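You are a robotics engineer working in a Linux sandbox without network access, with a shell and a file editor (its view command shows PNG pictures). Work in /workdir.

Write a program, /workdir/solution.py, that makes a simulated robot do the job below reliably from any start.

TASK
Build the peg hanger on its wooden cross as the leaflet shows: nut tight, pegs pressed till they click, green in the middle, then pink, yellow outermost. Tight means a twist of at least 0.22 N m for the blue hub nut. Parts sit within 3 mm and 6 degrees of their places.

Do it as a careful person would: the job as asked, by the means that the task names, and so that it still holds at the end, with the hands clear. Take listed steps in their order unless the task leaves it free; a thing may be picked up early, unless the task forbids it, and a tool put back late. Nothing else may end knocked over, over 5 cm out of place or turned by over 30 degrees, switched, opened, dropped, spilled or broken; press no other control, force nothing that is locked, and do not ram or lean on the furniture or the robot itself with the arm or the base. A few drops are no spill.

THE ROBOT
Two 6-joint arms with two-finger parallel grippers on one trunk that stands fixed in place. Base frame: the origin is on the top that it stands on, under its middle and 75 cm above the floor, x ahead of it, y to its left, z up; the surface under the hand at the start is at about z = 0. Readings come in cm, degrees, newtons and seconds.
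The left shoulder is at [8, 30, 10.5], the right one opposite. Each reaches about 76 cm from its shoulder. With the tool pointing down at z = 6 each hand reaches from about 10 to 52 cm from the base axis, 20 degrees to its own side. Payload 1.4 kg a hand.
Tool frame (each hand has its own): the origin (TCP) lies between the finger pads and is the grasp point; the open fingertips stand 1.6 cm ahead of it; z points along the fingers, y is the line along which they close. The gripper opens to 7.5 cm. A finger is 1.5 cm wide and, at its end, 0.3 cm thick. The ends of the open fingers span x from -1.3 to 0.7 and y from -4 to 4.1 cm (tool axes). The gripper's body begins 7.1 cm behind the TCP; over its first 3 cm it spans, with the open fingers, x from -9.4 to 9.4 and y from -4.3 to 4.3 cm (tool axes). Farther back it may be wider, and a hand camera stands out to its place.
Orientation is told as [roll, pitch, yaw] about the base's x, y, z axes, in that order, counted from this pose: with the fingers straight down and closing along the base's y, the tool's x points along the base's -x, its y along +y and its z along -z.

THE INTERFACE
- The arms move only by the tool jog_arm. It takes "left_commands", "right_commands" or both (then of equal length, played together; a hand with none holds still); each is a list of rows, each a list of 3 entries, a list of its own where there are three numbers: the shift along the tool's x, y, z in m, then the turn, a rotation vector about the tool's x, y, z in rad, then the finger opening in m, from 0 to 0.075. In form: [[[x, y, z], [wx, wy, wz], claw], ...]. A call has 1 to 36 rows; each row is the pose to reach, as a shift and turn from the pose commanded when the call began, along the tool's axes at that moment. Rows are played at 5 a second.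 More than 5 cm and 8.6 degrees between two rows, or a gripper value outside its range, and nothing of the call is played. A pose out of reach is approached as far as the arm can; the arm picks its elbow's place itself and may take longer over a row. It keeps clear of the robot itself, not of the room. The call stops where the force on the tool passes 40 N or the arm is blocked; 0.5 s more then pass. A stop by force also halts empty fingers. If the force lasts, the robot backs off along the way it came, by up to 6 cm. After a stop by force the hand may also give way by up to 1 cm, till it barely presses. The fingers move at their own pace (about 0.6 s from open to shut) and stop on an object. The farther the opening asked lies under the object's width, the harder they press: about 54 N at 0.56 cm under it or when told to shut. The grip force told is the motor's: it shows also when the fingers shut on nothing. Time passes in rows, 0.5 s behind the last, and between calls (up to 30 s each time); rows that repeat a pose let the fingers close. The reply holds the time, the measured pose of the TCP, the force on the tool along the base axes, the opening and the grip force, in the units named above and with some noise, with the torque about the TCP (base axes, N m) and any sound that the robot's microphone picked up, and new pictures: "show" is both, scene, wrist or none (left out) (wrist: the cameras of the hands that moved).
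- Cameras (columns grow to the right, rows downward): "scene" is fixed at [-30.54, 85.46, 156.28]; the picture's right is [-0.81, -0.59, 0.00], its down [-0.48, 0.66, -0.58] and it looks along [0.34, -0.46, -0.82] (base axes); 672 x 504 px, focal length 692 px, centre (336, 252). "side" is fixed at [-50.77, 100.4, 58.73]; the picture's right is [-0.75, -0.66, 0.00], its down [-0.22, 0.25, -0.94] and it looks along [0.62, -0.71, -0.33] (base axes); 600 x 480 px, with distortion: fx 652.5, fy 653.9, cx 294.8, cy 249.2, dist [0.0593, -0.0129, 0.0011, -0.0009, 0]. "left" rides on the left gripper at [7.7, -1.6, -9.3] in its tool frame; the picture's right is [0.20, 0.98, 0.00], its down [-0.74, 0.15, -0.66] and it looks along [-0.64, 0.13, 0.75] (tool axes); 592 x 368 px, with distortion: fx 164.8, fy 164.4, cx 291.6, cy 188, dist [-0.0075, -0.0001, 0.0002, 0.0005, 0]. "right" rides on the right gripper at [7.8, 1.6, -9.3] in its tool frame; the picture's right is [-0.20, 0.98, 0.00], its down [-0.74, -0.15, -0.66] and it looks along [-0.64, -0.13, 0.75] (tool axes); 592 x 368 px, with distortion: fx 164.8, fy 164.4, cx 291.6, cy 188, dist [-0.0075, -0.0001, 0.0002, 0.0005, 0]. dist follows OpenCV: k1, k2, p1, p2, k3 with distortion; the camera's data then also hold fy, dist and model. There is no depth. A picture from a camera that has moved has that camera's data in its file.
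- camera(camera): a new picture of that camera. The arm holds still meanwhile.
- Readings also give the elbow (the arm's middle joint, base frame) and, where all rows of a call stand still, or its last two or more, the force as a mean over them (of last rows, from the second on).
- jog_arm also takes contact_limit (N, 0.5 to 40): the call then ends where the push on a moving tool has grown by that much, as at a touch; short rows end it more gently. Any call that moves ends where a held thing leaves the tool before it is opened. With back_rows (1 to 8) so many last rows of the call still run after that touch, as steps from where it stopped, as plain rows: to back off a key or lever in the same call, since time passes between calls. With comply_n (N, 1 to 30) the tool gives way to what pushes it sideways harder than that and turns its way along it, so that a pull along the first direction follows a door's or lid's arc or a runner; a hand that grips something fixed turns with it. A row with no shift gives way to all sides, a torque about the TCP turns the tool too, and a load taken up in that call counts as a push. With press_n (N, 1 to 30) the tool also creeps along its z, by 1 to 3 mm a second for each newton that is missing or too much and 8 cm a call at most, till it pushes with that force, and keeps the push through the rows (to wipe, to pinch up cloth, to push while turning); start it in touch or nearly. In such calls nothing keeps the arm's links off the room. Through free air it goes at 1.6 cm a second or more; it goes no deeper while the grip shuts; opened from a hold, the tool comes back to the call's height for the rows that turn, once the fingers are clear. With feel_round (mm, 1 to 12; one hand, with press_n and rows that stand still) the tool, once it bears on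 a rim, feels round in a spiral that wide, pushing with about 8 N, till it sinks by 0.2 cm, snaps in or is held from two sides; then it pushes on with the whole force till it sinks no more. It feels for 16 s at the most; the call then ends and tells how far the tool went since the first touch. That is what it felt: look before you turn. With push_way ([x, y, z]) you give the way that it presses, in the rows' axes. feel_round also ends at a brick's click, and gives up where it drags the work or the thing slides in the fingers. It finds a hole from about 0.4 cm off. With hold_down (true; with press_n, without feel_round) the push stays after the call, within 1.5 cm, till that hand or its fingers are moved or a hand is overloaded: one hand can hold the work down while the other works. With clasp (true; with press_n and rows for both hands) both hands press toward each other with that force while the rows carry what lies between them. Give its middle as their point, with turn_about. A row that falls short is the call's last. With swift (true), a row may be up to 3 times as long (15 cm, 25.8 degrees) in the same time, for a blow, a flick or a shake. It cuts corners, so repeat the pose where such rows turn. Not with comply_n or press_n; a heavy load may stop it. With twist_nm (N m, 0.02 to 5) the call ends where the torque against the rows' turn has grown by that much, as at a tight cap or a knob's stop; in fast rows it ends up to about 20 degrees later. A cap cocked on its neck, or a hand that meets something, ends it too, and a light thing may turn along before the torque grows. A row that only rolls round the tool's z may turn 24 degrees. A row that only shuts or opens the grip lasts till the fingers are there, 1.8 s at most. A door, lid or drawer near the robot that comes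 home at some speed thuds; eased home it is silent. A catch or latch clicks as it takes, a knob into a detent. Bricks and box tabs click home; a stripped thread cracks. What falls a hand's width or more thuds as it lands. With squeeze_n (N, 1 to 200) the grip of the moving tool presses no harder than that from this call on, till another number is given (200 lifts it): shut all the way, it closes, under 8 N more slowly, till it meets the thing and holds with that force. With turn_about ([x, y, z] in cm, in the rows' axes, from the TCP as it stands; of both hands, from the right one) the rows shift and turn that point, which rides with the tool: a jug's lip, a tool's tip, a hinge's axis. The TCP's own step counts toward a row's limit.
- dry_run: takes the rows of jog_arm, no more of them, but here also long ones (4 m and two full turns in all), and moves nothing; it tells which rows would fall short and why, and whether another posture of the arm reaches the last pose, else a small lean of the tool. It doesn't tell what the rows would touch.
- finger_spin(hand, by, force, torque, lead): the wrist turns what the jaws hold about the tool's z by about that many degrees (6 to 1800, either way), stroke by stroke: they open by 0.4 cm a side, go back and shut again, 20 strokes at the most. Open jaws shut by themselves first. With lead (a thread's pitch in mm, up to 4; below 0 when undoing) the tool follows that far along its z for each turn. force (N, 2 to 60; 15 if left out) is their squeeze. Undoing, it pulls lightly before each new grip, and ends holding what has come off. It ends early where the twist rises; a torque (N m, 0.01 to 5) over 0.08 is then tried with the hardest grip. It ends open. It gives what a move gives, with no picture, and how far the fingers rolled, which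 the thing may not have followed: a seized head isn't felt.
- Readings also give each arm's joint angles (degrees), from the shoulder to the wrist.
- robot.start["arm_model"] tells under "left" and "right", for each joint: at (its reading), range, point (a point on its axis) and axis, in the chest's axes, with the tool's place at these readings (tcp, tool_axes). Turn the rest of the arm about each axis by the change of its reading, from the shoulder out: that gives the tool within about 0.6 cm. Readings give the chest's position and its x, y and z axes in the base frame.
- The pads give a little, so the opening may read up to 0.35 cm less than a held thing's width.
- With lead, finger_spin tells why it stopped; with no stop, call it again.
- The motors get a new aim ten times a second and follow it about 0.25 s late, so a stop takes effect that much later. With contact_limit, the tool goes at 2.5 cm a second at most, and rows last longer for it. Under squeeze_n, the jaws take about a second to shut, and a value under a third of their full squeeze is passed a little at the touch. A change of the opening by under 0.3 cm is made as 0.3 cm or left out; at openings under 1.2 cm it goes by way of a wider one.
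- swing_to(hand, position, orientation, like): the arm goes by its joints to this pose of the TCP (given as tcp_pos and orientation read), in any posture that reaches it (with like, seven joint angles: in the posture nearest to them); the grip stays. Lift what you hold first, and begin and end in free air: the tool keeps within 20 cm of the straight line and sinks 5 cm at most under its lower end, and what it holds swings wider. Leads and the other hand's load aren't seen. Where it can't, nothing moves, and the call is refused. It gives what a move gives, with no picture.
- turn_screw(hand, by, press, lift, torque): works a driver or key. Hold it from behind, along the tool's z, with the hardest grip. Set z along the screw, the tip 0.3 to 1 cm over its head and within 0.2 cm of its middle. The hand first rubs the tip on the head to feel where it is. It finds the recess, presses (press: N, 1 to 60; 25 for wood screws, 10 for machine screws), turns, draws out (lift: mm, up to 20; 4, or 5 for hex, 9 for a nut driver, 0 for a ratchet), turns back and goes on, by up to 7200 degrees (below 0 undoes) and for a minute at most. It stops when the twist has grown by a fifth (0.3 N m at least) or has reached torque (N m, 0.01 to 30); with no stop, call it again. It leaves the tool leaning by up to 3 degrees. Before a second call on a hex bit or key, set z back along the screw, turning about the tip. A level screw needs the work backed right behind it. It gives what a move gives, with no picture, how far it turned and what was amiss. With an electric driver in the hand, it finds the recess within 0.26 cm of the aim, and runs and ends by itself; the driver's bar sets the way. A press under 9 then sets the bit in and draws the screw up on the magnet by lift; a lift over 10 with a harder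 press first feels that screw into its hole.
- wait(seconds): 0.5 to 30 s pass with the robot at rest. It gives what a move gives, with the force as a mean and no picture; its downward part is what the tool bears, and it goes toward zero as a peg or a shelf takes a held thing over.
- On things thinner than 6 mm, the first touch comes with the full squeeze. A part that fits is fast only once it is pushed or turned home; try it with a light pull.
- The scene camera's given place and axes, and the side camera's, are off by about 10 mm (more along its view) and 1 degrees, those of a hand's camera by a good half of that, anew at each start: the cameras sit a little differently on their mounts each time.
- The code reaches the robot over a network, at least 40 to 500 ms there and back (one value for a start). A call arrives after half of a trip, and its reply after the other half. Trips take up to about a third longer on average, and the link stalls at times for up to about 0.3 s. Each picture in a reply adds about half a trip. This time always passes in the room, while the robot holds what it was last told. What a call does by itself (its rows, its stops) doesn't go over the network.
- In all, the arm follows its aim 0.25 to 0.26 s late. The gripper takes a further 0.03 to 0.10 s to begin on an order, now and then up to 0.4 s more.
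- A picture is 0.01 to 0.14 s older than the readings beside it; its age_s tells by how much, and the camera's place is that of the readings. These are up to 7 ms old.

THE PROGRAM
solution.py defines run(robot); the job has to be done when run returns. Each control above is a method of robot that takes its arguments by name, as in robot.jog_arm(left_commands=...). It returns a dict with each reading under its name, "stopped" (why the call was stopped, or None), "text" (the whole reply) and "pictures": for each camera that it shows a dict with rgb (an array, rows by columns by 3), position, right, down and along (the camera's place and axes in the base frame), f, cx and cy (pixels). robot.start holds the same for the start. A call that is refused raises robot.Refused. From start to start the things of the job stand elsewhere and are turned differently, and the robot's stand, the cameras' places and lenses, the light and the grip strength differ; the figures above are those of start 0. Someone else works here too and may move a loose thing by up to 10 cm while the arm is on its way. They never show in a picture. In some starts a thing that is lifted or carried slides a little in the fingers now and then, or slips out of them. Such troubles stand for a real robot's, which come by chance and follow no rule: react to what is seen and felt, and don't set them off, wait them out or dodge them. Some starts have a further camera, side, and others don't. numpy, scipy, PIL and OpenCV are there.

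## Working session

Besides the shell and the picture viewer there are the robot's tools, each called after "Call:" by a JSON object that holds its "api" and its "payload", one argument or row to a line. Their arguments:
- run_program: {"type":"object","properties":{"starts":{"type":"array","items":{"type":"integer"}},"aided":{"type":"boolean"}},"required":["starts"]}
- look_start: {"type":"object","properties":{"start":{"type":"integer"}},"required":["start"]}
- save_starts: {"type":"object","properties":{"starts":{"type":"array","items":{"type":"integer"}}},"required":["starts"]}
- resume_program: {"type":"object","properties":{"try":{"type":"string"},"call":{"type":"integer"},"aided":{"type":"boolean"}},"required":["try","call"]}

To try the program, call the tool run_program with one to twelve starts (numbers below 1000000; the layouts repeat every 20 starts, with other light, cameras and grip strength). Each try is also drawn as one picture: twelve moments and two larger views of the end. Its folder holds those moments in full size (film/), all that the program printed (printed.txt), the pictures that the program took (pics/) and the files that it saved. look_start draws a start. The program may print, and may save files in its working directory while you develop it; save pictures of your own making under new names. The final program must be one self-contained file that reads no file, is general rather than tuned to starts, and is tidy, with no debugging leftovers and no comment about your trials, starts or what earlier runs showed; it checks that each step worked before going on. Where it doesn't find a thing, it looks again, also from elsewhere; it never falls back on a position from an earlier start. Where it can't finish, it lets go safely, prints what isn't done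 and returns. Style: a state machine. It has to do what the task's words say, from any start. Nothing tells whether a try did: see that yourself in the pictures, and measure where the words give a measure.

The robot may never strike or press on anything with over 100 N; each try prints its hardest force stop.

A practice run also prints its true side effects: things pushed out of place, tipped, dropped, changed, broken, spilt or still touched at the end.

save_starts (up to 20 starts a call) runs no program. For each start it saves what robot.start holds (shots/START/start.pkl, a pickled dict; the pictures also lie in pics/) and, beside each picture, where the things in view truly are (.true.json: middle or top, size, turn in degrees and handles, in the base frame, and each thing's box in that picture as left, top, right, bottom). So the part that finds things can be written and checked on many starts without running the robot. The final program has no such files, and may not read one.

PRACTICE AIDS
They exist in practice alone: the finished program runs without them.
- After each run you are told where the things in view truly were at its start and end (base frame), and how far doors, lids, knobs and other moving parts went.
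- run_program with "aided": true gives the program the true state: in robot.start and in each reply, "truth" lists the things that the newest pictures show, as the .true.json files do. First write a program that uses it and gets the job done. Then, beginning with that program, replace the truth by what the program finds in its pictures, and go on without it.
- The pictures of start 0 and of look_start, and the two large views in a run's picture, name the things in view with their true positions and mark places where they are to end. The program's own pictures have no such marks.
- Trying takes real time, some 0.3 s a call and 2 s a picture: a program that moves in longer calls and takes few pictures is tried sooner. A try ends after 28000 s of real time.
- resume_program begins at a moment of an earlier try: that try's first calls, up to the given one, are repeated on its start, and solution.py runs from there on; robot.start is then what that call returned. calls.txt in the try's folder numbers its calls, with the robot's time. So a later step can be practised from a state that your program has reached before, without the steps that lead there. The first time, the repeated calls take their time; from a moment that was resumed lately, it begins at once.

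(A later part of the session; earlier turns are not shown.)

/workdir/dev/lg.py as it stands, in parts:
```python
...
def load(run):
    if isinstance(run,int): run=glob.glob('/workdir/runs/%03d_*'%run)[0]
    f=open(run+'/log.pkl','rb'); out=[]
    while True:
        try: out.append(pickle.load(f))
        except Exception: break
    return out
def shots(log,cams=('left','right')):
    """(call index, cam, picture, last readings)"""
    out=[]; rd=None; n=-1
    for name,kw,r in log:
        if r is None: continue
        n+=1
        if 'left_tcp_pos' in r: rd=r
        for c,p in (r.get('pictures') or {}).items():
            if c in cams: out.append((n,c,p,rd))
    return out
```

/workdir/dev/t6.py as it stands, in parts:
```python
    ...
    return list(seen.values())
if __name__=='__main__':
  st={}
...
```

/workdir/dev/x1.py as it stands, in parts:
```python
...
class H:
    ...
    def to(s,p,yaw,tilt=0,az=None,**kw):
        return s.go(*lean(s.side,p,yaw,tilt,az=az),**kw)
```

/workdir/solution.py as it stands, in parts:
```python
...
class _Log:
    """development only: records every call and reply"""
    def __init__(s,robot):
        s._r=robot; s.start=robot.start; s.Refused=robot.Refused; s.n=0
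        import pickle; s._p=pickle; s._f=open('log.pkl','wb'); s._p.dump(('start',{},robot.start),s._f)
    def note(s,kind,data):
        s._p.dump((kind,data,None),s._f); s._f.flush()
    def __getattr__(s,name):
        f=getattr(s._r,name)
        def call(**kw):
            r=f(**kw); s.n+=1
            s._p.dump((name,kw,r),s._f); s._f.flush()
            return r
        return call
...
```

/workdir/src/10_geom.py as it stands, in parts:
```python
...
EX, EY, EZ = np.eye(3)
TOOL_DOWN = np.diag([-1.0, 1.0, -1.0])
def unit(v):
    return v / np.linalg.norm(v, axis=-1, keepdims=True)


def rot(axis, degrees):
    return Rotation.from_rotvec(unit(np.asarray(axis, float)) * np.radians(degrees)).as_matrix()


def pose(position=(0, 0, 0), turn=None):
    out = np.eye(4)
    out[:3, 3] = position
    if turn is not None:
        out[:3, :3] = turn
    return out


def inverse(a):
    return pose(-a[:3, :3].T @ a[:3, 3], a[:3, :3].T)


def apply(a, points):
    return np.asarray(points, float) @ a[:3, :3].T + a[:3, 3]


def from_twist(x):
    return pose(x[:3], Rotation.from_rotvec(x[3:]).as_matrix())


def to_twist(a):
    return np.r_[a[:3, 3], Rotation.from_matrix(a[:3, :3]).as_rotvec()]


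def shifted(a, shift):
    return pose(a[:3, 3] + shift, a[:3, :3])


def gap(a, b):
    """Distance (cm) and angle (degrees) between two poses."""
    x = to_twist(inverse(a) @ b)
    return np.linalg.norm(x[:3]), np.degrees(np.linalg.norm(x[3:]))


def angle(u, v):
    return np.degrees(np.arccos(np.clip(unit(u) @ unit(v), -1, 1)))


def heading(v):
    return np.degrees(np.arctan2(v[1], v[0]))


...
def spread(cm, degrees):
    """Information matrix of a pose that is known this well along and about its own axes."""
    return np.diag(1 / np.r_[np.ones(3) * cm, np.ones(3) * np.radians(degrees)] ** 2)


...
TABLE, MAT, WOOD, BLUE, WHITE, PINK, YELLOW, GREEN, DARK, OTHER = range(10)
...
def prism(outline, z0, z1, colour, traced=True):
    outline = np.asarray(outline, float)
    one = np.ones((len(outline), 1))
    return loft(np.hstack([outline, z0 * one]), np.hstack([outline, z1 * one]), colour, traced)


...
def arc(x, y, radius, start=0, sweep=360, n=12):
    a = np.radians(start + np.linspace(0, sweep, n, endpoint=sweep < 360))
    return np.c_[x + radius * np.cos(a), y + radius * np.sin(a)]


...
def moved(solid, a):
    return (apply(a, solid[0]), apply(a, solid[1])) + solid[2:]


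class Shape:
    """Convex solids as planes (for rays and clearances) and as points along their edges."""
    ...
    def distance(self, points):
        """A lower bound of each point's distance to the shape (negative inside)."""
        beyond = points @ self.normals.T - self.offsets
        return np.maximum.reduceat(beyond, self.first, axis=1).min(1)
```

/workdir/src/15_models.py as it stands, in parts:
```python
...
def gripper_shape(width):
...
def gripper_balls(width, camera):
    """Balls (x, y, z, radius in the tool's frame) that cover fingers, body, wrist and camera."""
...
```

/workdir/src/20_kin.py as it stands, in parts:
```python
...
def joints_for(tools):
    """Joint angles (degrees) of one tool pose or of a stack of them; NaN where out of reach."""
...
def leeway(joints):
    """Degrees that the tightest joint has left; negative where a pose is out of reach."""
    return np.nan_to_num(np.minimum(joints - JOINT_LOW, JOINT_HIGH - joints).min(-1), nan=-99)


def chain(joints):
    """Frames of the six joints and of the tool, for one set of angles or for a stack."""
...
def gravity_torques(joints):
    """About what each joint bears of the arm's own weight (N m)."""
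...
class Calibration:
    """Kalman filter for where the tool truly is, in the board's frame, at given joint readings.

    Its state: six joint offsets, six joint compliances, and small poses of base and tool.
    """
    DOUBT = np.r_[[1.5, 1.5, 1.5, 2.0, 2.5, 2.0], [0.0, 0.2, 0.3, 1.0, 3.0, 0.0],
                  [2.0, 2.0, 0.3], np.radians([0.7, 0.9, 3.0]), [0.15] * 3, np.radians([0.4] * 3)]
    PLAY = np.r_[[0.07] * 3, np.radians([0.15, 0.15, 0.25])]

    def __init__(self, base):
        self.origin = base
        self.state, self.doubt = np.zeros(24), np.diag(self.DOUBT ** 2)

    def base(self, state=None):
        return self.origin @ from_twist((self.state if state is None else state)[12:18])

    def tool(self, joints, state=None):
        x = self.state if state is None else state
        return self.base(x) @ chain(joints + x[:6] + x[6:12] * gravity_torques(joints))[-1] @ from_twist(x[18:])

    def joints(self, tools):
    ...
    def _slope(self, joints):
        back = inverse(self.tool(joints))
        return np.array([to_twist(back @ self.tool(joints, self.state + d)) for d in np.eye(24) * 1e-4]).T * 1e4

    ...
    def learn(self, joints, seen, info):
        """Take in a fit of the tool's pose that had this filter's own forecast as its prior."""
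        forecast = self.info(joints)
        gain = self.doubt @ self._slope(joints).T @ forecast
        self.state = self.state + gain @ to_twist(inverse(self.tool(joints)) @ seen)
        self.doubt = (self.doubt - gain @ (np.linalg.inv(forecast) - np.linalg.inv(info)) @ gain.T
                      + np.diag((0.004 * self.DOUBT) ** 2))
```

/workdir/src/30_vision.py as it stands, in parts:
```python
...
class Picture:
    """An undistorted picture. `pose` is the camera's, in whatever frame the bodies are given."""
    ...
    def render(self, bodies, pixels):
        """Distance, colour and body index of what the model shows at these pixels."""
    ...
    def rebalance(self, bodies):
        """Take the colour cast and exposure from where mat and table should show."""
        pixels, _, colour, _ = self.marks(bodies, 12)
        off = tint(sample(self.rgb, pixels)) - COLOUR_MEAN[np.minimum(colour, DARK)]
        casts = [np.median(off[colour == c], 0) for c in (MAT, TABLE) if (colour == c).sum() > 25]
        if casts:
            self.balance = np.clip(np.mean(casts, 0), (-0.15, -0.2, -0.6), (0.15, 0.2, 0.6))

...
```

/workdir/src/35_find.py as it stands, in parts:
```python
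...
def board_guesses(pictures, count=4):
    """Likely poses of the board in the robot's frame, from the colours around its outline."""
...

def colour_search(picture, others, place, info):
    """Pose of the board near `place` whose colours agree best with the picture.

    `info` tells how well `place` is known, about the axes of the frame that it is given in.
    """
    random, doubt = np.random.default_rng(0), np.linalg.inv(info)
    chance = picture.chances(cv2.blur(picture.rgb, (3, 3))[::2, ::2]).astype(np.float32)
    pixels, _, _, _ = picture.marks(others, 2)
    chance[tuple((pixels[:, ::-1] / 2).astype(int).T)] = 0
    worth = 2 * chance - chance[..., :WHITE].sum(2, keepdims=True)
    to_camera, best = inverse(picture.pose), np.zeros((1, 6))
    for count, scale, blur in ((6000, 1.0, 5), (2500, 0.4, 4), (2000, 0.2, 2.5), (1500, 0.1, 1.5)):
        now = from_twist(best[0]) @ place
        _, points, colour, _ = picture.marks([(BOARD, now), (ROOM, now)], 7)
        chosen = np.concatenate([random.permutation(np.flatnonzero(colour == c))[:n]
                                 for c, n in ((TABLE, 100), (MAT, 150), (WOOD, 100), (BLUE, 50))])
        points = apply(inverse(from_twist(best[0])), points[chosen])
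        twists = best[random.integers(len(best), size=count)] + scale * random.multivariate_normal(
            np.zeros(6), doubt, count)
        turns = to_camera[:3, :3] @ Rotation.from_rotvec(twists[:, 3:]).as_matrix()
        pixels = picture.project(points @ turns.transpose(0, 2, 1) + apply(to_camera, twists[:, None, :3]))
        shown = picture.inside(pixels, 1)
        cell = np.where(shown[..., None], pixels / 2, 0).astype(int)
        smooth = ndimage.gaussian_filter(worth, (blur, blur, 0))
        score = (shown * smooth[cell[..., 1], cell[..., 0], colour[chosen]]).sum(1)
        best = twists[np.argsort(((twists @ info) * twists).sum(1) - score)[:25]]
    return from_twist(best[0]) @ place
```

```bash
cd /workdir && export OMP_NUM_THREADS=1 && python - <<'E'
s=open('src/20_kin.py').read()
s=s.replace("[2.0, 2.0, 0.3], np.radians","[3.0, 3.0, 0.2], np.radians")
s=s.replace('''    def __init__(self, base):
        self.origin = base
        self.state, self.doubt = np.zeros(24), np.diag(self.DOUBT ** 2)
''','''    def __init__(self, base, joints):
        """The readings are taken to be right within millimetres in position, but not in angle."""
        self.origin = base
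        self.state, self.doubt = np.zeros(24), np.diag(self.DOUBT ** 2)
        slope = self._slope(joints)[:3]
        slope[:, 12:18] = 0
        gain = self.doubt @ slope.T @ np.linalg.inv(slope @ self.doubt @ slope.T + np.eye(3) * 0.5 ** 2)
        self.doubt = self.doubt - gain @ slope @ self.doubt
''')
s=s.replace('''    def tool(self, joints, state=None):
        x = self.state if state is None else state
        return self.base(x) @ chain(joints + x[:6] + x[6:12] * gravity_torques(joints))[-1] @ from_twist(x[18:])
''','''    def frames(self, joints, state=None):
        x = self.state if state is None else state
        frames = [self.base(x) @ f for f in chain(joints + x[:6] + x[6:12] * gravity_torques(joints))]
        return frames[:6] + [frames[6] @ from_twist(x[18:])]

    def tool(self, joints, state=None):
        return self.frames(joints, state)[6]
''')
open('src/20_kin.py','w').write(s)
s=open('src/10_geom.py').read()
s=s.replace('''def shifted(a, shift):
    return pose(a[:3, 3] + shift, a[:3, :3])
''','''def shifted(a, shift):
    """One pose, or a stack of them, moved along the outer frame's axes."""
    return pose(shift) @ a
''')
open('src/10_geom.py','w').write(s)
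E
cat > src/17_kinds.py <<'E'
def pinch(point, yaw, tilt, pad):
    """Tool pose, tilted about its closing axis, that has its own point `pad` at `point`."""
    return pose(point, rot(EZ, yaw) @ rot(EY, tilt) @ TOOL_DOWN) @ pose(-np.array(pad, float))


class Kind:
    """What the program knows of one kind of part.

    grasps: (cost, tool pose in the part's frame, width between the pads).
    balls: cover it while it is carried. turns: yaws at which it looks and fits the same.
    """

    def __init__(self, name, colour, shape, hull, balls, grasps, turns, hover):
        self.name, self.colour, self.shape, self.hull, self.hover = name, colour, shape, hull, hover
        self.balls = np.array(balls, float)
        self.costs, self.grasps, self.widths = (np.array(a) for a in zip(*grasps))
        self.turns = np.array([pose(turn=rot(EZ, yaw)) for yaw in turns])


class Part:
    def __init__(self, kind, place):
        self.kind, self.place = kind, place
        self.seat = None


ARM_KIND = Kind(
    'arm', WHITE, ARM, ARM_HULL, [(x, 0, 0.8, 0.9) for x in np.linspace(0, 9.7, 9)],
    [(abs(tilt) / 20 + abs(x - 3.4) / 2 + 2 * (z - 0.65), pinch((x, 0, z), yaw, tilt, (-0.05, 0, 1.15)), BAR)
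     for x in (3.4, 4.6, 6.0) for z in (0.65, 0.85) for yaw in (0, 180) for tilt in range(-35, 36, 5)], [0], 3.5)
NUT_KIND = Kind(
    'nut', BLUE, NUT, NUT_HULL, [(x, y, 0.3, 0.6) for x, y in arc(0, 0, 2.4)] + [(0, 0, 1.5, 1.8)],
    [(abs(tilt) / 10, pinch((0, 0, 1.1 + abs(tilt) / 100), yaw, tilt, (-0.1, 0, 1.1)), NUT_BODY)
     for yaw in range(0, 360, 20) for tilt in range(-25, 26, 5)], range(0, 360, 20), 3.5)
PEG_GRASPS = [(abs(tilt) / 30 + abs(z - 3.8) / 2, pinch((0, 0, z), yaw, tilt, (-0.4, 0, 0.4)), PEG_THICKNESS)
              for z in (3.8, 4.5, 5.2, 5.8) for yaw in (0, 180) for tilt in range(-48, 49, 3)]
PEG_KINDS = {colour: Kind(name, colour, PEGS[colour], PEG_HULL, [(0, 0, z, 0.9) for z in np.linspace(0.7, 5.5, 6)],
                          PEG_GRASPS, [0, 180], 5.0)
             for colour, name in ((GREEN, 'green peg'), (PINK, 'pink peg'), (YELLOW, 'yellow peg'))}
E
cat > src/40_hand.py <<'E'
# ---------------------------------------------------------------------------
# One arm with its gripper and camera
# ---------------------------------------------------------------------------
class Trouble(Exception):
    """A step went wrong; the state machine decides how to go on."""


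class Hand:
    def __init__(self, cell, side):
        self.cell, self.side = cell, side
        start = cell.readings
        chest = pose(start['chest position'], np.array(start['chest axes']).T)
        self.shoulder = chest @ pose((*start['arm_model'][side]['point'][0][:2], 0))
        self.mount = inverse(self.read()) @ Picture(start['pictures'][side]).told
        self.mount_info, self.balance = spread(0.6, 0.6), np.zeros(3)
        self.calibration, self.bias = None, np.eye(4)
        self.opening, self.shot = 7.5, start['pictures'][side]
        self.part, self.grip = None, None

    # --- where it is -------------------------------------------------------
    def reading(self, name):
        return self.cell.readings[f'{self.side}_{name}']

    def read(self):
        turn = Rotation.from_euler('xyz', self.reading('orientation'), degrees=True).as_matrix()
        return pose(self.reading('tcp_pos'), turn @ TOOL_DOWN)

    def joints(self):
        return joints_for(inverse(self.shoulder) @ self.read())

    def tool(self):
        return self.calibration.tool(self.joints()) @ self.bias

    def held(self):
        return self.tool() @ self.grip

    def bodies(self, tool):
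        own = [(gripper_shape(self.reading('width')), tool)]
        return own + ([(self.part.kind.shape, tool @ self.grip)] if self.part else [])

    def balls(self, joints, width, loaded=False):
        """Centres (poses by balls by 3) and radii of the balls that cover hand and links."""
        frames = self.calibration.frames(joints)
        balls = gripper_balls(width, self.mount[:3, 3])
        if loaded and self.part:
            balls = np.vstack([balls, np.c_[apply(self.grip, self.part.kind.balls[:, :3]), self.part.kind.balls[:, 3]]])
        at = [f[:, None, :3, 3] for f in frames]
        links = [at[k] + (at[k + 1] - at[k]) * s for k in (1, 2, 3) for s in (0.25, 0.5, 0.75, 1)]
        centres = np.concatenate([balls[:, :3] @ frames[6][:, :3, :3].transpose(0, 2, 1) + at[6]] + links, 1)
        return centres, np.r_[balls[:, 3], np.full(len(links), 4.8)]

    def clearance(self, joints, obstacles, width, loaded=False, company=True):
        """Free space (cm) around the hand at each of these joint readings."""
        centres, radii = self.balls(joints, width, loaded)
        free = (obstacles.distance(centres.reshape(-1, 3)).reshape(len(joints), -1) - radii).min(1)
        if company:
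            other = self.cell.other(self)
            theirs, sizes = other.balls(other.joints()[None], other.reading('width'), True)
            apart = np.linalg.norm(centres[:, ::3, None] - theirs[0, ::3], axis=3) - radii[::3, None] - sizes[::3]
            free = np.minimum(free, apart.min((1, 2)) - 4)
        return free

    # --- seeing ------------------------------------------------------------
    def picture(self):
        """The newest picture of its camera, posed in the tool's frame."""
        if self.shot is None:
            self.shot = self.cell.robot.camera(camera=self.side)['pictures'][self.side]
        picture = Picture(self.shot, self.balance)
        picture.pose, self.shot = self.mount, None
        return picture

    def find_mount(self):
        """Correct the camera's place on the hand by the outline of the fingers."""
        picture, fingers = self.picture(), [(gripper_shape(self.reading('width')), pose())]
        fits = []
        for shift in ((0, 0, 0), (0.8, 0, 0), (-0.8, 0, 0), (0, 0.8, 0), (0, -0.8, 0)):
            fits.append(Fit([(picture, [])], fingers, pose(), self.mount_info, self.mount,
                            (20, 12, 6, 3, 2), start=pose(shift)))
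            if fits[-1].support > 0.85:
                break
        fit = max(fits, key=lambda f: f.support)
        if fit.support > 0.6:
            self.mount, self.mount_info = inverse(fit.place) @ self.mount, fit.info
        return fit.support > 0.6

    def look(self, lost=False):
        """Take a picture, locate the tool by the board in it, and pose it in the board's frame."""
        picture, joints = self.picture(), self.joints()
        forecast, info = inverse(self.calibration.tool(joints)), self.calibration.info(joints)
        own, group = self.bodies(pose()), self.cell.bodies(self)
        fit, start = None, forecast
        for attempt in range(3 if lost else 2):
            if lost:
                start = colour_search(picture, own, forecast, info / 1.5, attempt)
            picture.rebalance(own + [(shape, start @ place) for shape, place in group])
            reaches = (16, 10, 6, 3, 2) if lost or attempt else (7, 3.5, 2)
            new = Fit([(picture, own)], group, forecast, info, pose(), reaches, start=start)
            fit = new if fit is None or new.hits > fit.hits else fit
            if fit.support > 0.7:
                break
        picture.located = fit.support > (0.7 if lost else 0.5) and fit.hits > (200 if lost else 40)
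        if picture.located:
            self.calibration.learn(joints, inverse(fit.place), fit.info)
            self.bias = inverse(fit.place @ self.calibration.tool(joints))
            self.balance = picture.balance
        picture.tool = self.tool()
        picture.pose, picture.hands = picture.tool @ self.mount, self.cell.grippers()
        self.cell.note('look', self, picture, fit)  # DEV
        return picture

    # --- moving ------------------------------------------------------------
    def play(self, path, hold=0, show=False, **options):
        """Run through these joint readings; returns whether the last of them was come to."""
        if np.isnan(path).any():
            raise Trouble(f'a pose is out of the {self.side} hand\'s reach')
        targets = list(self.shoulder @ chain(np.vstack([path] + [path[-1]] * hold))[-1])
        while targets:
            back = inverse(self.read())
            twists = list(itertools.takewhile(lambda x: np.linalg.norm(x[3:]) < 2.6,
                                              (to_twist(back @ t) for t in targets[:36])))
            targets = targets[len(twists):]
            if not self.jog(twists, show and not targets, **options):
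                return False
        return True

    def jog(self, twists, show=False, **options):
        rows = [[(x[:3] / 100).tolist(), x[3:].tolist(), self.opening / 100] for x in twists]
        reply = self.cell.call('jog_arm', show='wrist' if show else 'none', **{f'{self.side}_commands': rows}, **options)
        self.shot = (reply.get('pictures') or {}).get(self.side)
        return not reply['stopped'] and 'out of reach' not in reply['text']

    def glide(self, target, step=1.5, **options):
        """Move straight to a true pose of the tool, `step` cm a row."""
        now = self.tool()
        length, turn = gap(now, target)
        count = int(max(length / step, turn / 5)) + 1
        twist = to_twist(inverse(now) @ target)
        tools = np.array([now @ from_twist(twist * k / count) for k in range(1, count + 1)])
        return self.play(self.calibration.joints(tools @ inverse(self.bias)), **options)

    def fingers(self, opening, **options):
        self.opening = opening
        return self.jog([np.zeros(6)], **options)

    def route(self, goal):
        """Joint readings, a row apart, that lead to `goal` clear of everything."""
        start, obstacles = self.joints(), self.cell.obstacles()
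        width, best = max(self.opening, self.reading('width')), None
        ends = self.clearance(np.array([start, goal]), obstacles, width, True)
        for lifts in sorted(itertools.product((0, 7, 14, 22, 32), repeat=2), key=sum):
            stops = [start, start - lifts[0] * np.eye(6)[1], goal - lifts[1] * np.eye(6)[1], goal]
            path = np.vstack([np.linspace(a, b, 2 + int(np.abs((b - a) * (1, 1, 1, 0.6, 0.6, 0.3)).max() / 1.2))[1:]
                              for a, b in zip(stops, stops[1:])])
            steps = np.diff(self.balls(np.vstack([start, path]), width, True)[0][:, :-12], axis=0)
            way = np.linalg.norm(steps, axis=2).max(1).cumsum()
            need = np.minimum(np.minimum(ends[0] - 0.2 + 0.1 * way, ends[1] - 0.2 + 0.1 * (way[-1] - way)), 2.5)
            free = self.clearance(path, obstacles, width, True)
            if best is None or (free - need).min() > best[0]:
                best = (free - need).min(), path, free
            if best[0] > -0.05:
                break
        margin, path, free = best
        if margin < -0.05 and free.min() < min(ends.min() - 0.3, 0.3):
            raise Trouble(f'the {self.side} hand finds no clear way')
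        tools = chain(np.vstack([start, path]))[-1]
        steps = np.array([gap(a, b) for a, b in zip(tools, tools[1:])])
        rows = np.r_[0, np.maximum(steps[:, 0] / np.clip(1 + free, 1.2, 4.0), steps[:, 1] / 7).cumsum()]
        at = np.linspace(0, rows[-1], int(rows[-1]) + 2)[1:]
        return np.array([np.interp(at, rows, column) for column in np.vstack([start, path]).T]).T

    def travel(self, target, show=False):
        """Go to a true pose of the tool through free air."""
        self.bias, goal = np.eye(4), self.calibration.joints(target)
        if leeway(goal) < -0.9:
            raise Trouble(f'a pose is out of the {self.side} hand\'s reach')
        if not self.play(self.route(goal), hold=2 if show else 0, show=show):
            raise Trouble(f'the {self.side} hand was stopped on its way')

    def viewpoint(self, spot, distance, roll=0, room=2.5):
        """A free pose from which the camera sees `spot` past the finger tips."""
        out = unit((spot - self.calibration.base()[:3, 3]) * (1, 1, 0))
        choices = [(tilt / 10 + abs(turn - roll) / 20 + (d - distance) / 2,
                    pose(spot, rot(np.cross(out, EZ), tilt) @ rot(EZ, heading(out) - turn) @ TOOL_DOWN) @ pose((0, 0, -d)))
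                   for tilt in range(0, 61, 6) for turn in range(-100, 101, 20) for d in distance + np.arange(0, 13, 3)]
        tools = np.array([tool for _, tool in sorted(choices, key=lambda c: c[0])])
        joints = self.calibration.joints(tools)
        tools, joints = tools[leeway(joints) > 5], joints[leeway(joints) > 5]
        obstacles = self.cell.obstacles()
        for k in range(0, len(tools), 20):
            free = self.clearance(joints[k:k + 20], obstacles, self.opening, True) > room
            if free.any():
                return tools[k + free.argmax()]
        raise Trouble(f'the {self.side} hand finds no place to look from')
E
cat > src/45_cell.py <<'E'
# ---------------------------------------------------------------------------
# The robot and everything that it knows of
# ---------------------------------------------------------------------------
class Cell:
    def __init__(self, robot):
        self.robot, self.readings = robot, robot.start
        self.hands = [Hand(self, side) for side in ('left', 'right')]
        self.parts = []

    def call(self, control, **arguments):
        for hand in self.hands:
            hand.shot = None
        try:
            self.readings = getattr(self.robot, control)(**arguments)
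        except self.robot.Refused as refusal:
            raise Trouble(f'{control} was refused: {refusal}') from refusal
        return self.readings

    def other(self, hand):
        return self.hands[hand is self.hands[0]]

    def lying(self, without=None):
        held = [hand.part for hand in self.hands]
        return [part for part in self.parts if part is not without and part not in held]

    def bodies(self, viewer=None, without=None):
        """All that shows in pictures, the board first; of the hands only the viewer's fellow."""
        bodies = [(BOARD, pose()), (ROOM, pose())] + [(p.kind.shape, p.place) for p in self.lying(without)]
        return bodies + (self.other(viewer).bodies(self.other(viewer).tool()) if viewer else [])

    def grippers(self):
        return [hand.bodies(hand.tool())[0] for hand in self.hands]

    def obstacles(self, without=None):
        middle = np.mean([hand.calibration.base()[:2, 3] for hand in self.hands], 0)
        solids = FURNITURE + [prism(arc(*middle, 7, n=8), 0, 90, OTHER)]
        solids += [moved(solid, part.place) for part in self.lying(without) for solid in part.kind.hull]
        return Shape([solid[:3] + (False,) for solid in solids])

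    def measure(self, part, pictures, info, frame=None, reaches=(8, 4, 2.5), place=None):
        """Fit one part to pictures that are posed in the board's frame."""
        others = self.bodies(without=part)
        return Fit([(picture, others + picture.hands) for picture in pictures], [(part.kind.shape, pose())],
                   part.place if place is None else place, info, frame, reaches, spacing=2)

    def plans(self, hand, part, seats, lift):
        """Ways for this hand to take a part and set it on one of the seats, the best first.

        Each is (cost, tool pose in the part's frame, width between the pads, part's pose when seated).
        """
        kind, found = part.kind, []
        ends = np.array([seat @ turn for seat in seats for turn in kind.turns])

        def room(tools, rise):
            return np.minimum(*(leeway(hand.calibration.joints(t)) for t in (tools, shifted(tools, rise * EZ))))

        takes, puts = part.place @ kind.grasps, ends[:, None] @ kind.grasps
        left = np.minimum(room(takes, kind.hover), room(puts, lift))
        costs = kind.costs + 4 / np.maximum(left, 1) + 100 * (left < 1.5)
        obstacles, known = self.obstacles(part), {}

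        def free(key, tool, width, rises):
            if key not in known:
                joints = hand.calibration.joints(np.array([shifted(tool, rise * EZ) for rise in rises]))
                known[key] = hand.spare(joints, obstacles, width)
            return known[key]

        for end, grasp in zip(*np.unravel_index(np.argsort(costs, axis=None)[:400], costs.shape)):
            if costs[end, grasp] > min([100] + [plan[0] for plan in found]):
                break
            width = kind.widths[grasp]
            spare = free(grasp, takes[grasp], width + 1.6, (0, kind.hover / 2, kind.hover))
            if spare > 0:
                spare = min(spare, free((end, grasp), puts[end, grasp], width + 1.0, (0, lift)))
            if spare > 0:
                found.append((costs[end, grasp] + 4 * max(0, 1 - spare) ** 2, kind.grasps[grasp], width, ends[end]))
        return sorted(found, key=lambda plan: plan[0])
E
python - <<'E'
s=open('/workdir/src/35_find.py').read()
s=s.replace("def colour_search(picture, others, place, info):","def colour_search(picture, others, place, info, seed):").replace("default_rng(0)","default_rng(seed)")
open('/workdir/src/35_find.py','w').write(s)
s=open('/workdir/src/40_hand.py').read()
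s=s.replace('''    # --- seeing ---''','''    def spare(self, joints, obstacles, width):
        """Least free space of a working hand; its finger tips may come much nearer than the rest."""
        centres, radii = self.balls(joints, width)
        free = obstacles.distance(centres.reshape(-1, 3)).reshape(len(joints), -1) - radii
        return np.where(radii < 0.2, 6 * free, np.where(radii < 1.2, 2 * free, free)).min()

    # --- seeing ---''')
open('/workdir/src/40_hand.py','w').write(s)
E
cat dev/x0.py | head -5; grep -n "wrist\|pictures" runs/003_start0/printed.txt | head
```

```text
import numpy as np, pickle
from scipy.spatial.transform import Rotation as Rot
R0=np.diag([-1.,1.,-1.])
def ori(rpy): return Rot.from_euler('xyz',rpy,degrees=True).as_matrix()@R0
class H:
```

```bash
cd /workdir && export OMP_NUM_THREADS=1 && cat > dev/log.py <<'E'
class _Log:
    """development only: records every call and reply"""
    def __init__(s,robot):
        s._r=robot; s.start=robot.start; s.Refused=robot.Refused; s.n=0; s.cell=None; s.truth={}; s.fresh=[]
        import pickle; s._p=pickle; s._f=open('log.pkl','wb'); s._p.dump(('start',{},robot.start),s._f); s._t(robot.start)
    def _t(s,r):
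        if r.get('truth'): s.fresh=r['truth']
    def note(s,kind,data):
        s._p.dump((kind,data,None),s._f); s._f.flush()
    def __getattr__(s,name):
        f=getattr(s._r,name)
        def call(**kw):
            if s.cell is not None: s.note('state',(s.n,_dump(s.cell)))
            r=f(**kw); s.n+=1; s._t(r)
            s._p.dump((name,kw,r),s._f); s._f.flush()
            return r
        return call
def _dump(cell):
    ix=lambda p:None if p is None else cell.parts.index(p)
    return dict(parts=[{**vars(p),'kind':p.kind.colour} for p in cell.parts],
      hands=[{**{k:v for k,v in vars(h).items() if k not in('cell','shot')},'part':ix(h.part),'calibration':None if h.calibration is None else dict(vars(h.calibration))} for h in cell.hands])
def _restore(cell,st):
    K={WHITE:ARM_KIND,BLUE:NUT_KIND,**PEG_KINDS}; cell.parts=[]
    for d in st['parts']:
        p=Part(K[d['kind']],d['place']); vars(p).update({**d,'kind':K[d['kind']]}); cell.parts.append(p)
    cell.hands=[]
    for d in st['hands']:
        h=Hand.__new__(Hand); vars(h).update(d); h.cell=cell; h.shot=None; cell.hands.append(h)
        h.part=None if d['part'] is None else cell.parts[d['part']]
        if d['calibration'] is not None:
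            h.calibration=Calibration.__new__(Calibration); vars(h.calibration).update(d['calibration'])
def _note(cell,kind,hand,picture,fit):
    cell.robot.note('look',(cell.robot.n,hand.side,picture.pose,picture.balance,_dump(cell)))
    b=to_twist(hand.bias)
    print('   look',cell.robot.n,hand.side,'sup %.2f hits %d sur %.1f'%(fit.support,fit.hits,fit.surprise),fit.twist[:3].round(2),np.degrees(fit.twist[3:]).round(1),'' if picture.located else 'NOT LOCATED')
Cell.note=_note
np.set_printoptions(precision=2,suppress=True,linewidth=170)
def _cell(robot):
    robot=_Log(robot)
    if _STATE is None: cell=Cell(robot)
    else:
        import base64,pickle
        cell=Cell.__new__(Cell); cell.robot=robot; cell.readings=robot.start
        n,st,rd=pickle.loads(base64.b64decode(_STATE)); _restore(cell,st); robot.n=n
        if 'left_tcp_pos' not in robot.start: cell.readings=rd
    robot.cell=cell
    return cell
E
cat > dev/build.py <<'E'
"""build.py EXP [run call]: src + log + experiment -> solution.py"""
import sys,glob,pickle,base64
sys.path.insert(0,'/workdir/dev'); import lg
s=''
for f in sorted(glob.glob('/workdir/src/*.py')): s+=open(f).read().rstrip()+'\n\n\n'
st=None
if len(sys.argv)>2:
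    n=int(sys.argv[3]); rd=None
    for name,kw,r in lg.load(int(sys.argv[2])):
        if r is not None and 'left_tcp_pos' in r: rd={k:v for k,v in r.items() if k!='pictures'}
        if name=='state' and kw[0]==n: st=base64.b64encode(pickle.dumps((*kw,rd))).decode(); break
    assert st
s+='_STATE=%r\n'%st+open('/workdir/dev/log.py').read()+open(sys.argv[1]).read()
open('/workdir/solution.py','w').write(s); compile(s,'solution.py','exec')
E
cat > dev/xlib.py <<'E'
def tw(a):
    x=to_twist(a); return '%s %s'%(x[:3].round(2),np.degrees(x[3:]).round(1))
def boot(cell):
    pics=[Picture(cell.readings['pictures'][c]) for c in ('left','right','scene')]
    guess=board_guesses(pics)[0]
    for h in cell.hands: h.calibration=Calibration(inverse(guess)@h.shoulder,h.joints())
    shots=[h.shot for h in cell.hands]
    for h in cell.hands: h.find_mount()
    for h in cell.hands:
        h.opening=1.3; h.travel(h.viewpoint(np.array([0,9. if h.side=='left' else -9.,8]),8,room=4),show=True)
        shot=h.shot; m=h.mount; print(h.find_mount(),tw(inverse(m)@h.mount)); h.shot=shot
        h.look(lost=True)
        h.opening=7.5; h.travel(h.viewpoint(np.array([0,25. if h.side=='left' else -25.,2]),12),show=True); h.look()
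def from_truth(cell,truth,hub):
    for x in truth:
        if 'size' not in x: continue
        c=np.array(x['centre'])-hub; n=x['name']
        if 'arm' in n:
            R=rot(EZ,x['yaw']); p=Part(ARM_KIND,pose(c,R)@pose((-4.75,0,-1)))
        elif 'nut' in n: p=Part(NUT_KIND,pose(c-(0,0,1.5)))
        elif 'peg' in n and c[1]<-10: p=Part(PEG_KINDS[{'g':GREEN,'p':PINK,'y':YELLOW}[n[0]]],pose(c-(0,0,3.1),rot(EZ,x['yaw'])))
        else: continue
        if not any(q.kind is p.kind and gap(q.place,p.place)[0]<1 for q in cell.parts): cell.parts.append(p)
HUBXY=np.array([35,4,0])
def truth_of(cell,part,place):
    c=apply(place,{WHITE:(4.75,0,1),BLUE:(0,0,1.5)}.get(part.kind.colour,(0,0,3.1)))
    T=[x for x in cell.robot.fresh if part.kind.name.split()[0] in x['name'] and 'size' in x]
    if not T: return 'no truth'
    x=min(T,key=lambda x:np.linalg.norm(x['centre']-HUBXY-c))
    return 'truth %s yaw %s tilt %s | est %s yaw %.1f tilt %.1f'%(x['centre']-HUBXY,x['yaw'],x['tilt'],c,heading(place[:,0]),angle(place[:3,2],EZ))
def st(h,tag,target=None):
    r=h.cell.readings
    print('  ',tag,h.cell.robot.n,'t',r['time'],'' if target is None else 'err %s ang %.1f'%(h.tool()[:3,3]-target[:3,3],gap(h.tool(),target)[1]),'F',h.reading('contact_force'),'M',h.reading('torque'),'w',h.reading('width'),h.reading('gripper_force'),r['stopped'],
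      [l for l in r['text'].split('\n') if not l.startswith(('left','right','chest','time'))])
def remeasure(cell,h,part,cm=0.5,deg=6):
    pic=h.look(); f=cell.measure(part,[pic],spread(cm,deg),reaches=(12,7,4,2.5)); print('   part sup %.2f hits %d'%(f.support,f.hits),tw(inverse(part.place)@f.place),truth_of(cell,part,f.place))
    if f.support>0.5: part.place=f.place
def inhand(cell,h):
    pic=h.look(); part=h.part; part.place=h.held()
    f=cell.measure(part,[pic],spread((0.2,0.04,0.2),(0.5,2,0.5)),frame=pic.tool); print('   inhand sup %.2f hits %d'%(f.support,f.hits),f.twist[:3],np.degrees(f.twist[3:]),truth_of(cell,part,f.place))
    if f.support>0.5: h.grip=inverse(pic.tool)@f.place
def take(cell,h,part,seats,lift):
    cost,grasp,width,seat=cell.plans(h,part,seats,lift)[0]
    print('TAKE',part.kind.name,h.side,'cost %.1f'%cost,'grasp',grasp[:3,3],grasp[:3,2],'seat',seat[:3,3])
    h.opening=min(width+2.2,7.5)
    h.travel(shifted(part.place@grasp,part.kind.hover*EZ),show=True); remeasure(cell,h,part)
    cost,grasp,width,seat=cell.plans(h,part,[seat],lift)[0]
    T=part.place@grasp
    h.glide(shifted(T,0.6*part.kind.hover*EZ)); st(h,'over',shifted(T,0.6*part.kind.hover*EZ))
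    h.glide(shifted(T,0.5*EZ),step=1.0,contact_limit=12); st(h,'near',shifted(T,0.5*EZ))
    h.glide(T,show=True,hold=1); st(h,'at',T); remeasure(cell,h,part,0.1,1.5)
    h.fingers(0); st(h,'shut',T)
    g=inverse(h.tool())@part.place
    ideal=inverse(grasp); x=to_twist(g@grasp); print('   grip offset',tw(g@grasp)); x[[1,3,5]]=0
    h.part,h.grip=part,from_twist(x)@ideal
    h.glide(shifted(h.tool(),1.5*EZ),step=0.5); st(h,'lift1')
    h.glide(shifted(T,part.kind.hover*EZ),show=True,hold=1); st(h,'lift2'); inhand(cell,h)
    return seat
def hover(cell,h,seat,lift,low):
    T=seat@inverse(h.grip)
    h.travel(shifted(T,lift*EZ),show=True); st(h,'hover',shifted(T,lift*EZ)); inhand(cell,h)
    T=seat@inverse(h.grip)
    for z in ((lift+low)/2,low+0.15,low):
        h.glide(shifted(T,z*EZ),step=0.5,show=z==low); st(h,'down %.1f'%z,shifted(T,z*EZ)); print('      part',h.held()[:3,3]-seat[:3,3])
    inhand(cell,h); print('      part',h.held()[:3,3]-seat[:3,3])
    return seat@inverse(h.grip)
def release(cell,h,seat,rise=3):
    part=h.part; part.place=h.held(); h.fingers(h.reading('width')+1.4); h.part=None; part.seat=seat; st(h,'open')
    up=shifted(h.tool(),rise*EZ)
    if leeway(h.calibration.joints(up))<0: h.play(np.linspace(h.joints(),h.joints()-np.eye(6)[1]*rise*1.4,5)[1:],show=True,hold=1)
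    else: h.glide(up,show=True,hold=1)
    remeasure(cell,h,part,0.2,3)
ARM_SEATS=[q@pose((PIN_RADIUS,0,HUB_TOP)) for q in QUARTERS]
E
cat > dev/e1.py <<'E'
exec(open('/workdir/dev/xlib.py').read())
def run(robot):
    cell=_cell(robot); L,R=cell.hands
    truth=robot.start['truth']
    from_truth(cell,truth,HUBXY)
    boot(cell)
    print(len(cell.parts))
    free=list(ARM_SEATS)
    for k in range(4):
        arms=[p for p in cell.parts if p.kind is ARM_KIND and p.seat is None]
        opts=[(pl[0][0],i) for i,p in enumerate(arms) for pl in [cell.plans(L,p,free[:1],2.5)] if pl]
        part=arms[min(opts)[1]]
        seat=take(cell,L,part,free[:1],2.5); free=free[1:]
        T=hover(cell,L,seat,2.5,1.25)
        L.glide(shifted(T,-0.2*EZ),step=0.2,contact_limit=8,show=True); st(L,'put',T); print('      part',L.held()[:3,3]-seat[:3,3]); inhand(cell,L)
        release(cell,L,seat)
E
python - <<'E'
s=open('/workdir/dev/build.py').read()
s=s.replace("open(sys.argv[1]).read()","open(sys.argv[1]).read().replace(\"exec(open('/workdir/dev/xlib.py').read())\",open('/workdir/dev/xlib.py').read())")
open('/workdir/dev/build.py','w').write(s)
E
python dev/build.py dev/e1.py; python - <<'E'
import pickle
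from dev import lg
l=lg.load(3); print(type(l[0][2]['truth']), len(l[0][2]['truth']), l[0][2]['truth'][:1] if isinstance(l[0][2]['truth'],list) else l[0][2]['truth'].keys())
print(l[1][2]['text']); print(l[1][2].keys()); print(l[26][2]['text'])
E
```

```text
<class 'list'> 16 [{'name': 'white hanger arm', 'centre': [23.5, 37.0, 1.8], 'size': [11.1, 1.6, 2.0], 'yaw': 17.0, 'tilt': 0, 'foot_top_z': [0.8, 2.8]}]
time: 1.9
left_tcp_pos: [39.68, 29.67, 11.71]
left_orientation: [-0.2, 0.8, 0.0]
left_contact_force: [0.0, 0.0, 0.6]
left_mean force: [0.06, -0.25, -0.18]
left_torque: [-0.03, 0.0, 0.03]
left_width: 7.51
left_gripper_force: 0.0
left_joint angles: [0.4, 25.2, 0.0, 75.7, 80.0, 89.8, 0.4]
left_elbow: [19.19, 29.9, 34.4]
right_tcp_pos: [30.09, -34.78, 13.83]
right_orientation: [0.1, 0.2, -0.1]
right_contact_force: [0.9, -1.1, 0.4]
right_mean force: [1.75, 0.24, 1.21]
right_torque: [0.01, 0.04, -0.02]
right_width: 7.51
right_gripper_force: 0.1
right_joint angles: [-9.6, 3.9, 0.0, 97.7, 78.7, 90.0, -9.5]
right_elbow: [9.71, -30.63, 36.79]
right joints allow a turn about the tool's z of: [130.0, -110.0]
chest position: [0.01, -0.01, 10.51]
chest axes: [[1.0, 0.0, 0.0], [0.0, 1.0, 0.0], [0.0, 0.0, 1.0]]
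dict_keys(['stopped', 'text', 'time', 'left_tcp_pos', 'left_orientation', 'left_contact_force', 'left_mean force', 'left_torque', 'left_width', 'left_gripper_force', 'left_joint angles', 'left_elbow', 'right_tcp_pos', 'right_orientation', 'right_contact_force', 'right_mean force', 'right_torque', 'right_width', 'right_gripper_force', 'right_joint angles', 'right_elbow', "right joints allow a turn about the tool's z of", 'chest position', 'chest axes', 'truth', 'pictures'])
time: 66.7
left_tcp_pos: [22.47, 20.51, 9.15]
left_orientation: [13.7, -24.4, -57.2]
left_contact_force: [0.0, -1.0, 2.1]
left_torque: [0.03, 0.04, -0.01]
left_width: 7.48
left_gripper_force: 0.1
left_joint angles: [38.7, -36.2, 0.0, 138.9, 50.1, 95.6, -16.9]
left_elbow: [-4.61, 38.49, 31.8]
left hand out of reach, approached as far as the arm can: row 4 (row 4: the arm would meet the robot's body; short by 1.1 cm and 2.0 degrees)
right_tcp_pos: [30.06, -35.0, 14.15]
right_orientation: [0.0, -0.3, 0.2]
right_contact_force: [-0.1, -0.3, -1.0]
right_torque: [0.0, -0.04, 0.0]
right_width: 0.0
right_gripper_force: 41.2
right_joint angles: [-10.0, 3.4, 0.0, 97.3, 79.0, 89.9, -10.2]
right_elbow: [9.5, -30.6, 36.9]
left joints allow a turn about the tool's z of: [100.0, 0.0]
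chest position: [0.01, -0.01, 10.51]
chest axes: [[1.0, 0.0, 0.0], [0.0, 1.0, 0.0], [0.0, 0.0, 1.0]]
```

```bash
cd /workdir && export OMP_NUM_THREADS=1 && cat > dev/mock.py <<'E'
"""kinematic stand-in for the robot: mock.py START (runs solution.py in /tmp/mock)"""
import sys,os,pickle,json,time
os.makedirs('/tmp/mock',exist_ok=True)
exec(compile(open('/workdir/solution.py').read(),'/workdir/solution.py','exec'))
HUB={0:(35,4),1:(30,9),2:(30,4),3:(35,9),4:(30,-1),5:(35,9),6:(30,-6),7:(35,-1),8:(35,4),9:(30,14),10:(35,4),11:(35,4),12:(35,14),13:(35,14),14:(30,4),15:(30,-6),16:(35,4),17:(35,4),18:(30,-1),19:(35,4)}
class Mock:
    class Refused(Exception): pass
    def __init__(s,k):
        s.start=pickle.load(open(f'/workdir/shots/{k}/start.pkl','rb')); s.hub=pose((*HUB[k],0)); s.t=0
        seen={}
        for c in ['scene','left','right']:
            for x in json.load(open(f'/workdir/shots/{k}/pics/000_{c}.true.json'))['things']:
                if 'size' in x: seen[(x['name'],tuple(x['centre']))]=x
        s.start['truth']=list(seen.values()); s.parts=[]
        for x in seen.values():
            c=np.array(x['centre'])-s.hub[:3,3]; n=x['name']
            if 'arm' in n: s.parts.append([ARM,pose(c,rot(EZ,x['yaw']))@pose((-4.75,0,-1)),1.2,(4,0,.6)])
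            elif 'nut' in n: s.parts.append([NUT,pose(c-(0,0,1.5)),3.4,(0,0,1)])
            elif 'peg' in n and c[1]<-10 and c[2]<5: s.parts.append([PEGS[{'g':GREEN,'p':PINK,'y':YELLOW}[n[0]]],pose(c-(0,0,3.1),rot(EZ,x['yaw'])),1.3,(0,0,4.5)])
        s.T={};s.w={};s.mount={};s.held={};s.sh={}
        for c in('left','right'):
            s.T[c]=pose(s.start[c+'_tcp_pos'],Rotation.from_euler('xyz',s.start[c+'_orientation'],degrees=True).as_matrix()@TOOL_DOWN); s.w[c]=7.5
            s.mount[c]=inverse(s.T[c])@Picture(s.start['pictures'][c]).told; s.held[c]=None; s.sh[c]=pose((6,30 if c=='left' else -30,10.5))
        for c in('left','right'): s.start['pictures'][c]=s.pic(c)
    def pic(s,c):
        d=dict(s.start['pictures'][c]); d['dist']=None; p=Picture(d); p.pose=inverse(s.hub)@s.T[c]@s.mount[c]
        B=[(BOARD,pose()),(ROOM,pose())]+[tuple(q[:2]) for q in s.parts]+[(gripper_shape(s.w[h]),inverse(s.hub)@s.T[h]) for h in s.T]
        px=np.stack(np.meshgrid(np.arange(592.),np.arange(368.)),-1).reshape(-1,2)
        col=np.concatenate([p.render(B,px[i:i+20000])[1] for i in range(0,len(px),20000)])
        m=np.vstack([COLOUR_MEAN,[0.05,-0.07,4.45]]); rgb=np.exp(np.c_[m[:,0],0*m[:,0],m[:,1]]); rgb=rgb/rgb.mean(1,keepdims=True)*np.exp(m[:,2:])-6
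        d['rgb']=cv2.GaussianBlur(rgb[col].reshape(368,592,3),None,0.7).clip(0,255).astype(np.uint8); return d
    def reply(s,show=(),text=''):
        r={k:v for k,v in s.start.items() if k not in('pictures','arm_model','truth')}; r.update(time=round(s.t,1),text=text,stopped=None,pictures={c:s.pic(c) for c in show})
        for c in s.T:
            r[c+'_tcp_pos']=s.T[c][:3,3].round(2).tolist(); r[c+'_orientation']=Rotation.from_matrix(s.T[c][:3,:3]@TOOL_DOWN).as_euler('xyz',degrees=True).round(1).tolist(); r[c+'_width']=s.w[c]; r[c+'_gripper_force']=54*(s.held[c] is not None)
        return r
    def camera(s,camera): return dict(stopped=None,text='',pictures={camera:s.pic(camera)})
    def jog_arm(s,show='none',**kw):
        moved=[]; text=''
        for c in s.T:
            rows=kw.get(c+'_commands')
            if not rows: continue
            moved.append(c); T0=last=s.T[c]; assert len(rows)<=36
            for d,w,o in rows:
                T=T0@from_twist(np.r_[np.array(d)*100,w]); g=gap(last,T); last=T
                if g[0]>5 or g[1]>8.6: raise s.Refused(str(g))
                if leeway(joints_for(inverse(s.sh[c])@T))<-1: text='out of reach'; print('OUT OF REACH',joints_for(inverse(s.sh[c])@T)); break
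                s.T[c]=T; s.t+=0.2; tool=inverse(s.hub)@T
                if s.held[c] is not None:
                    s.held[c][0][1]=tool@s.held[c][1]
                    if o*100>s.held[c][0][2]: s.held[c]=None
                elif o==0:
                    for q in s.parts:
                        if np.linalg.norm(apply(q[1],q[3])-apply(tool,(0,0,.8)))<2.5: s.held[c]=(q,inverse(tool)@q[1])
                s.w[c]=s.held[c][0][2] if s.held[c] else o*100
        s.t+=0.6
        return s.reply(moved if show=='wrist' else (),text)
if __name__=='__main__':
    os.chdir('/tmp/mock'); t=time.time(); m=Mock(int(sys.argv[1])); run(m); print('robot s',m.t,'real',time.time()-t)
E
python dev/mock.py 0 2>&1 | tail -150
```

```text
True [-0.01  0.    0.  ] [ 0.  0. -0.]
   look 1 left sup 0.99 hits 742 sur 1.8 [-2.8   3.34  0.27] [ 0.3 -0.   3. ] 
   look 2 left sup 0.99 hits 508 sur 1.0 [-0.54 -0.15 -0.03] [-0.2 -0.1  0.1] 
True [ 0.01 -0.    0.  ] [-0. -0.  0.]
   look 3 right sup 0.98 hits 623 sur 1.3 [-2.99 -1.43  0.62] [0.6 0.1 2.9] 
   look 4 right sup 0.99 hits 590 sur 0.6 [0.27 0.01 0.01] [-0.2  0.   0.1] 
14
Traceback (most recent call last):
  File "/workdir/dev/mock.py", line 59, in <module>
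    os.chdir('/tmp/mock'); t=time.time(); m=Mock(int(sys.argv[1])); run(m); print('robot s',m.t,'real',time.time()-t)
                                                                    ~~~^^^
  File "/workdir/solution.py", line 1067, in run
    opts=[(pl[0][0],i) for i,p in enumerate(arms) for pl in [cell.plans(L,p,free[:1],2.5)] if pl]
                                                             ~~~~~~~~~~^^^^^^^^^^^^^^^^^^
  File "/workdir/solution.py", line 914, in plans
    left = np.minimum(room(takes, kind.hover), room(puts, lift))
                                               ~~~~^^^^^^^^^^^^
  File "/workdir/solution.py", line 911, in room
    return np.minimum(*(leeway(hand.calibration.joints(t)) for t in (tools, shifted(tools, rise * EZ))))
           ~~~~~~~~~~^^^^^^^^^^^^^^^^^^^^^^^^^^^^^^^^^^^^^^^^^^^^^^^^^^^^^^^^^^^^^^^^^^^^^^^^^^^^^^^^^^^
  File "/workdir/solution.py", line 911, in <genexpr>
    return np.minimum(*(leeway(hand.calibration.joints(t)) for t in (tools, shifted(tools, rise * EZ))))
                               ~~~~~~~~~~~~~~~~~~~~~~~^^^
  File "/workdir/solution.py", line 376, in joints
    joints = free - self.state[6:12] * gravity_torques(np.nan_to_num(joints))
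                                       ~~~~~~~~~~~~~~~^^^^^^^^^^^^^^^^^^^^^^^
  File "/workdir/solution.py", line 335, in gravity_torques
    frames = chain(joints)
  File "/workdir/solution.py", line 327, in chain
    step[..., :3, :3] = Rotation.from_rotvec(joints[..., k, None] * JOINT_AXES[k], degrees=True).as_matrix()
                        ~~~~~~~~~~~~~~~~~~~~^^^^^^^^^^^^^^^^^^^^^^^^^^^^^^^^^^^^^^^^^^^^^^^^^^^^
  File "scipy/spatial/transform/_rotation.pyx", line 1280, in scipy.spatial.transform._rotation.Rotation.from_rotvec
ValueError: Expected `rot_vec` to have shape (3,) or (N, 3), got (1, 180, 3)
```

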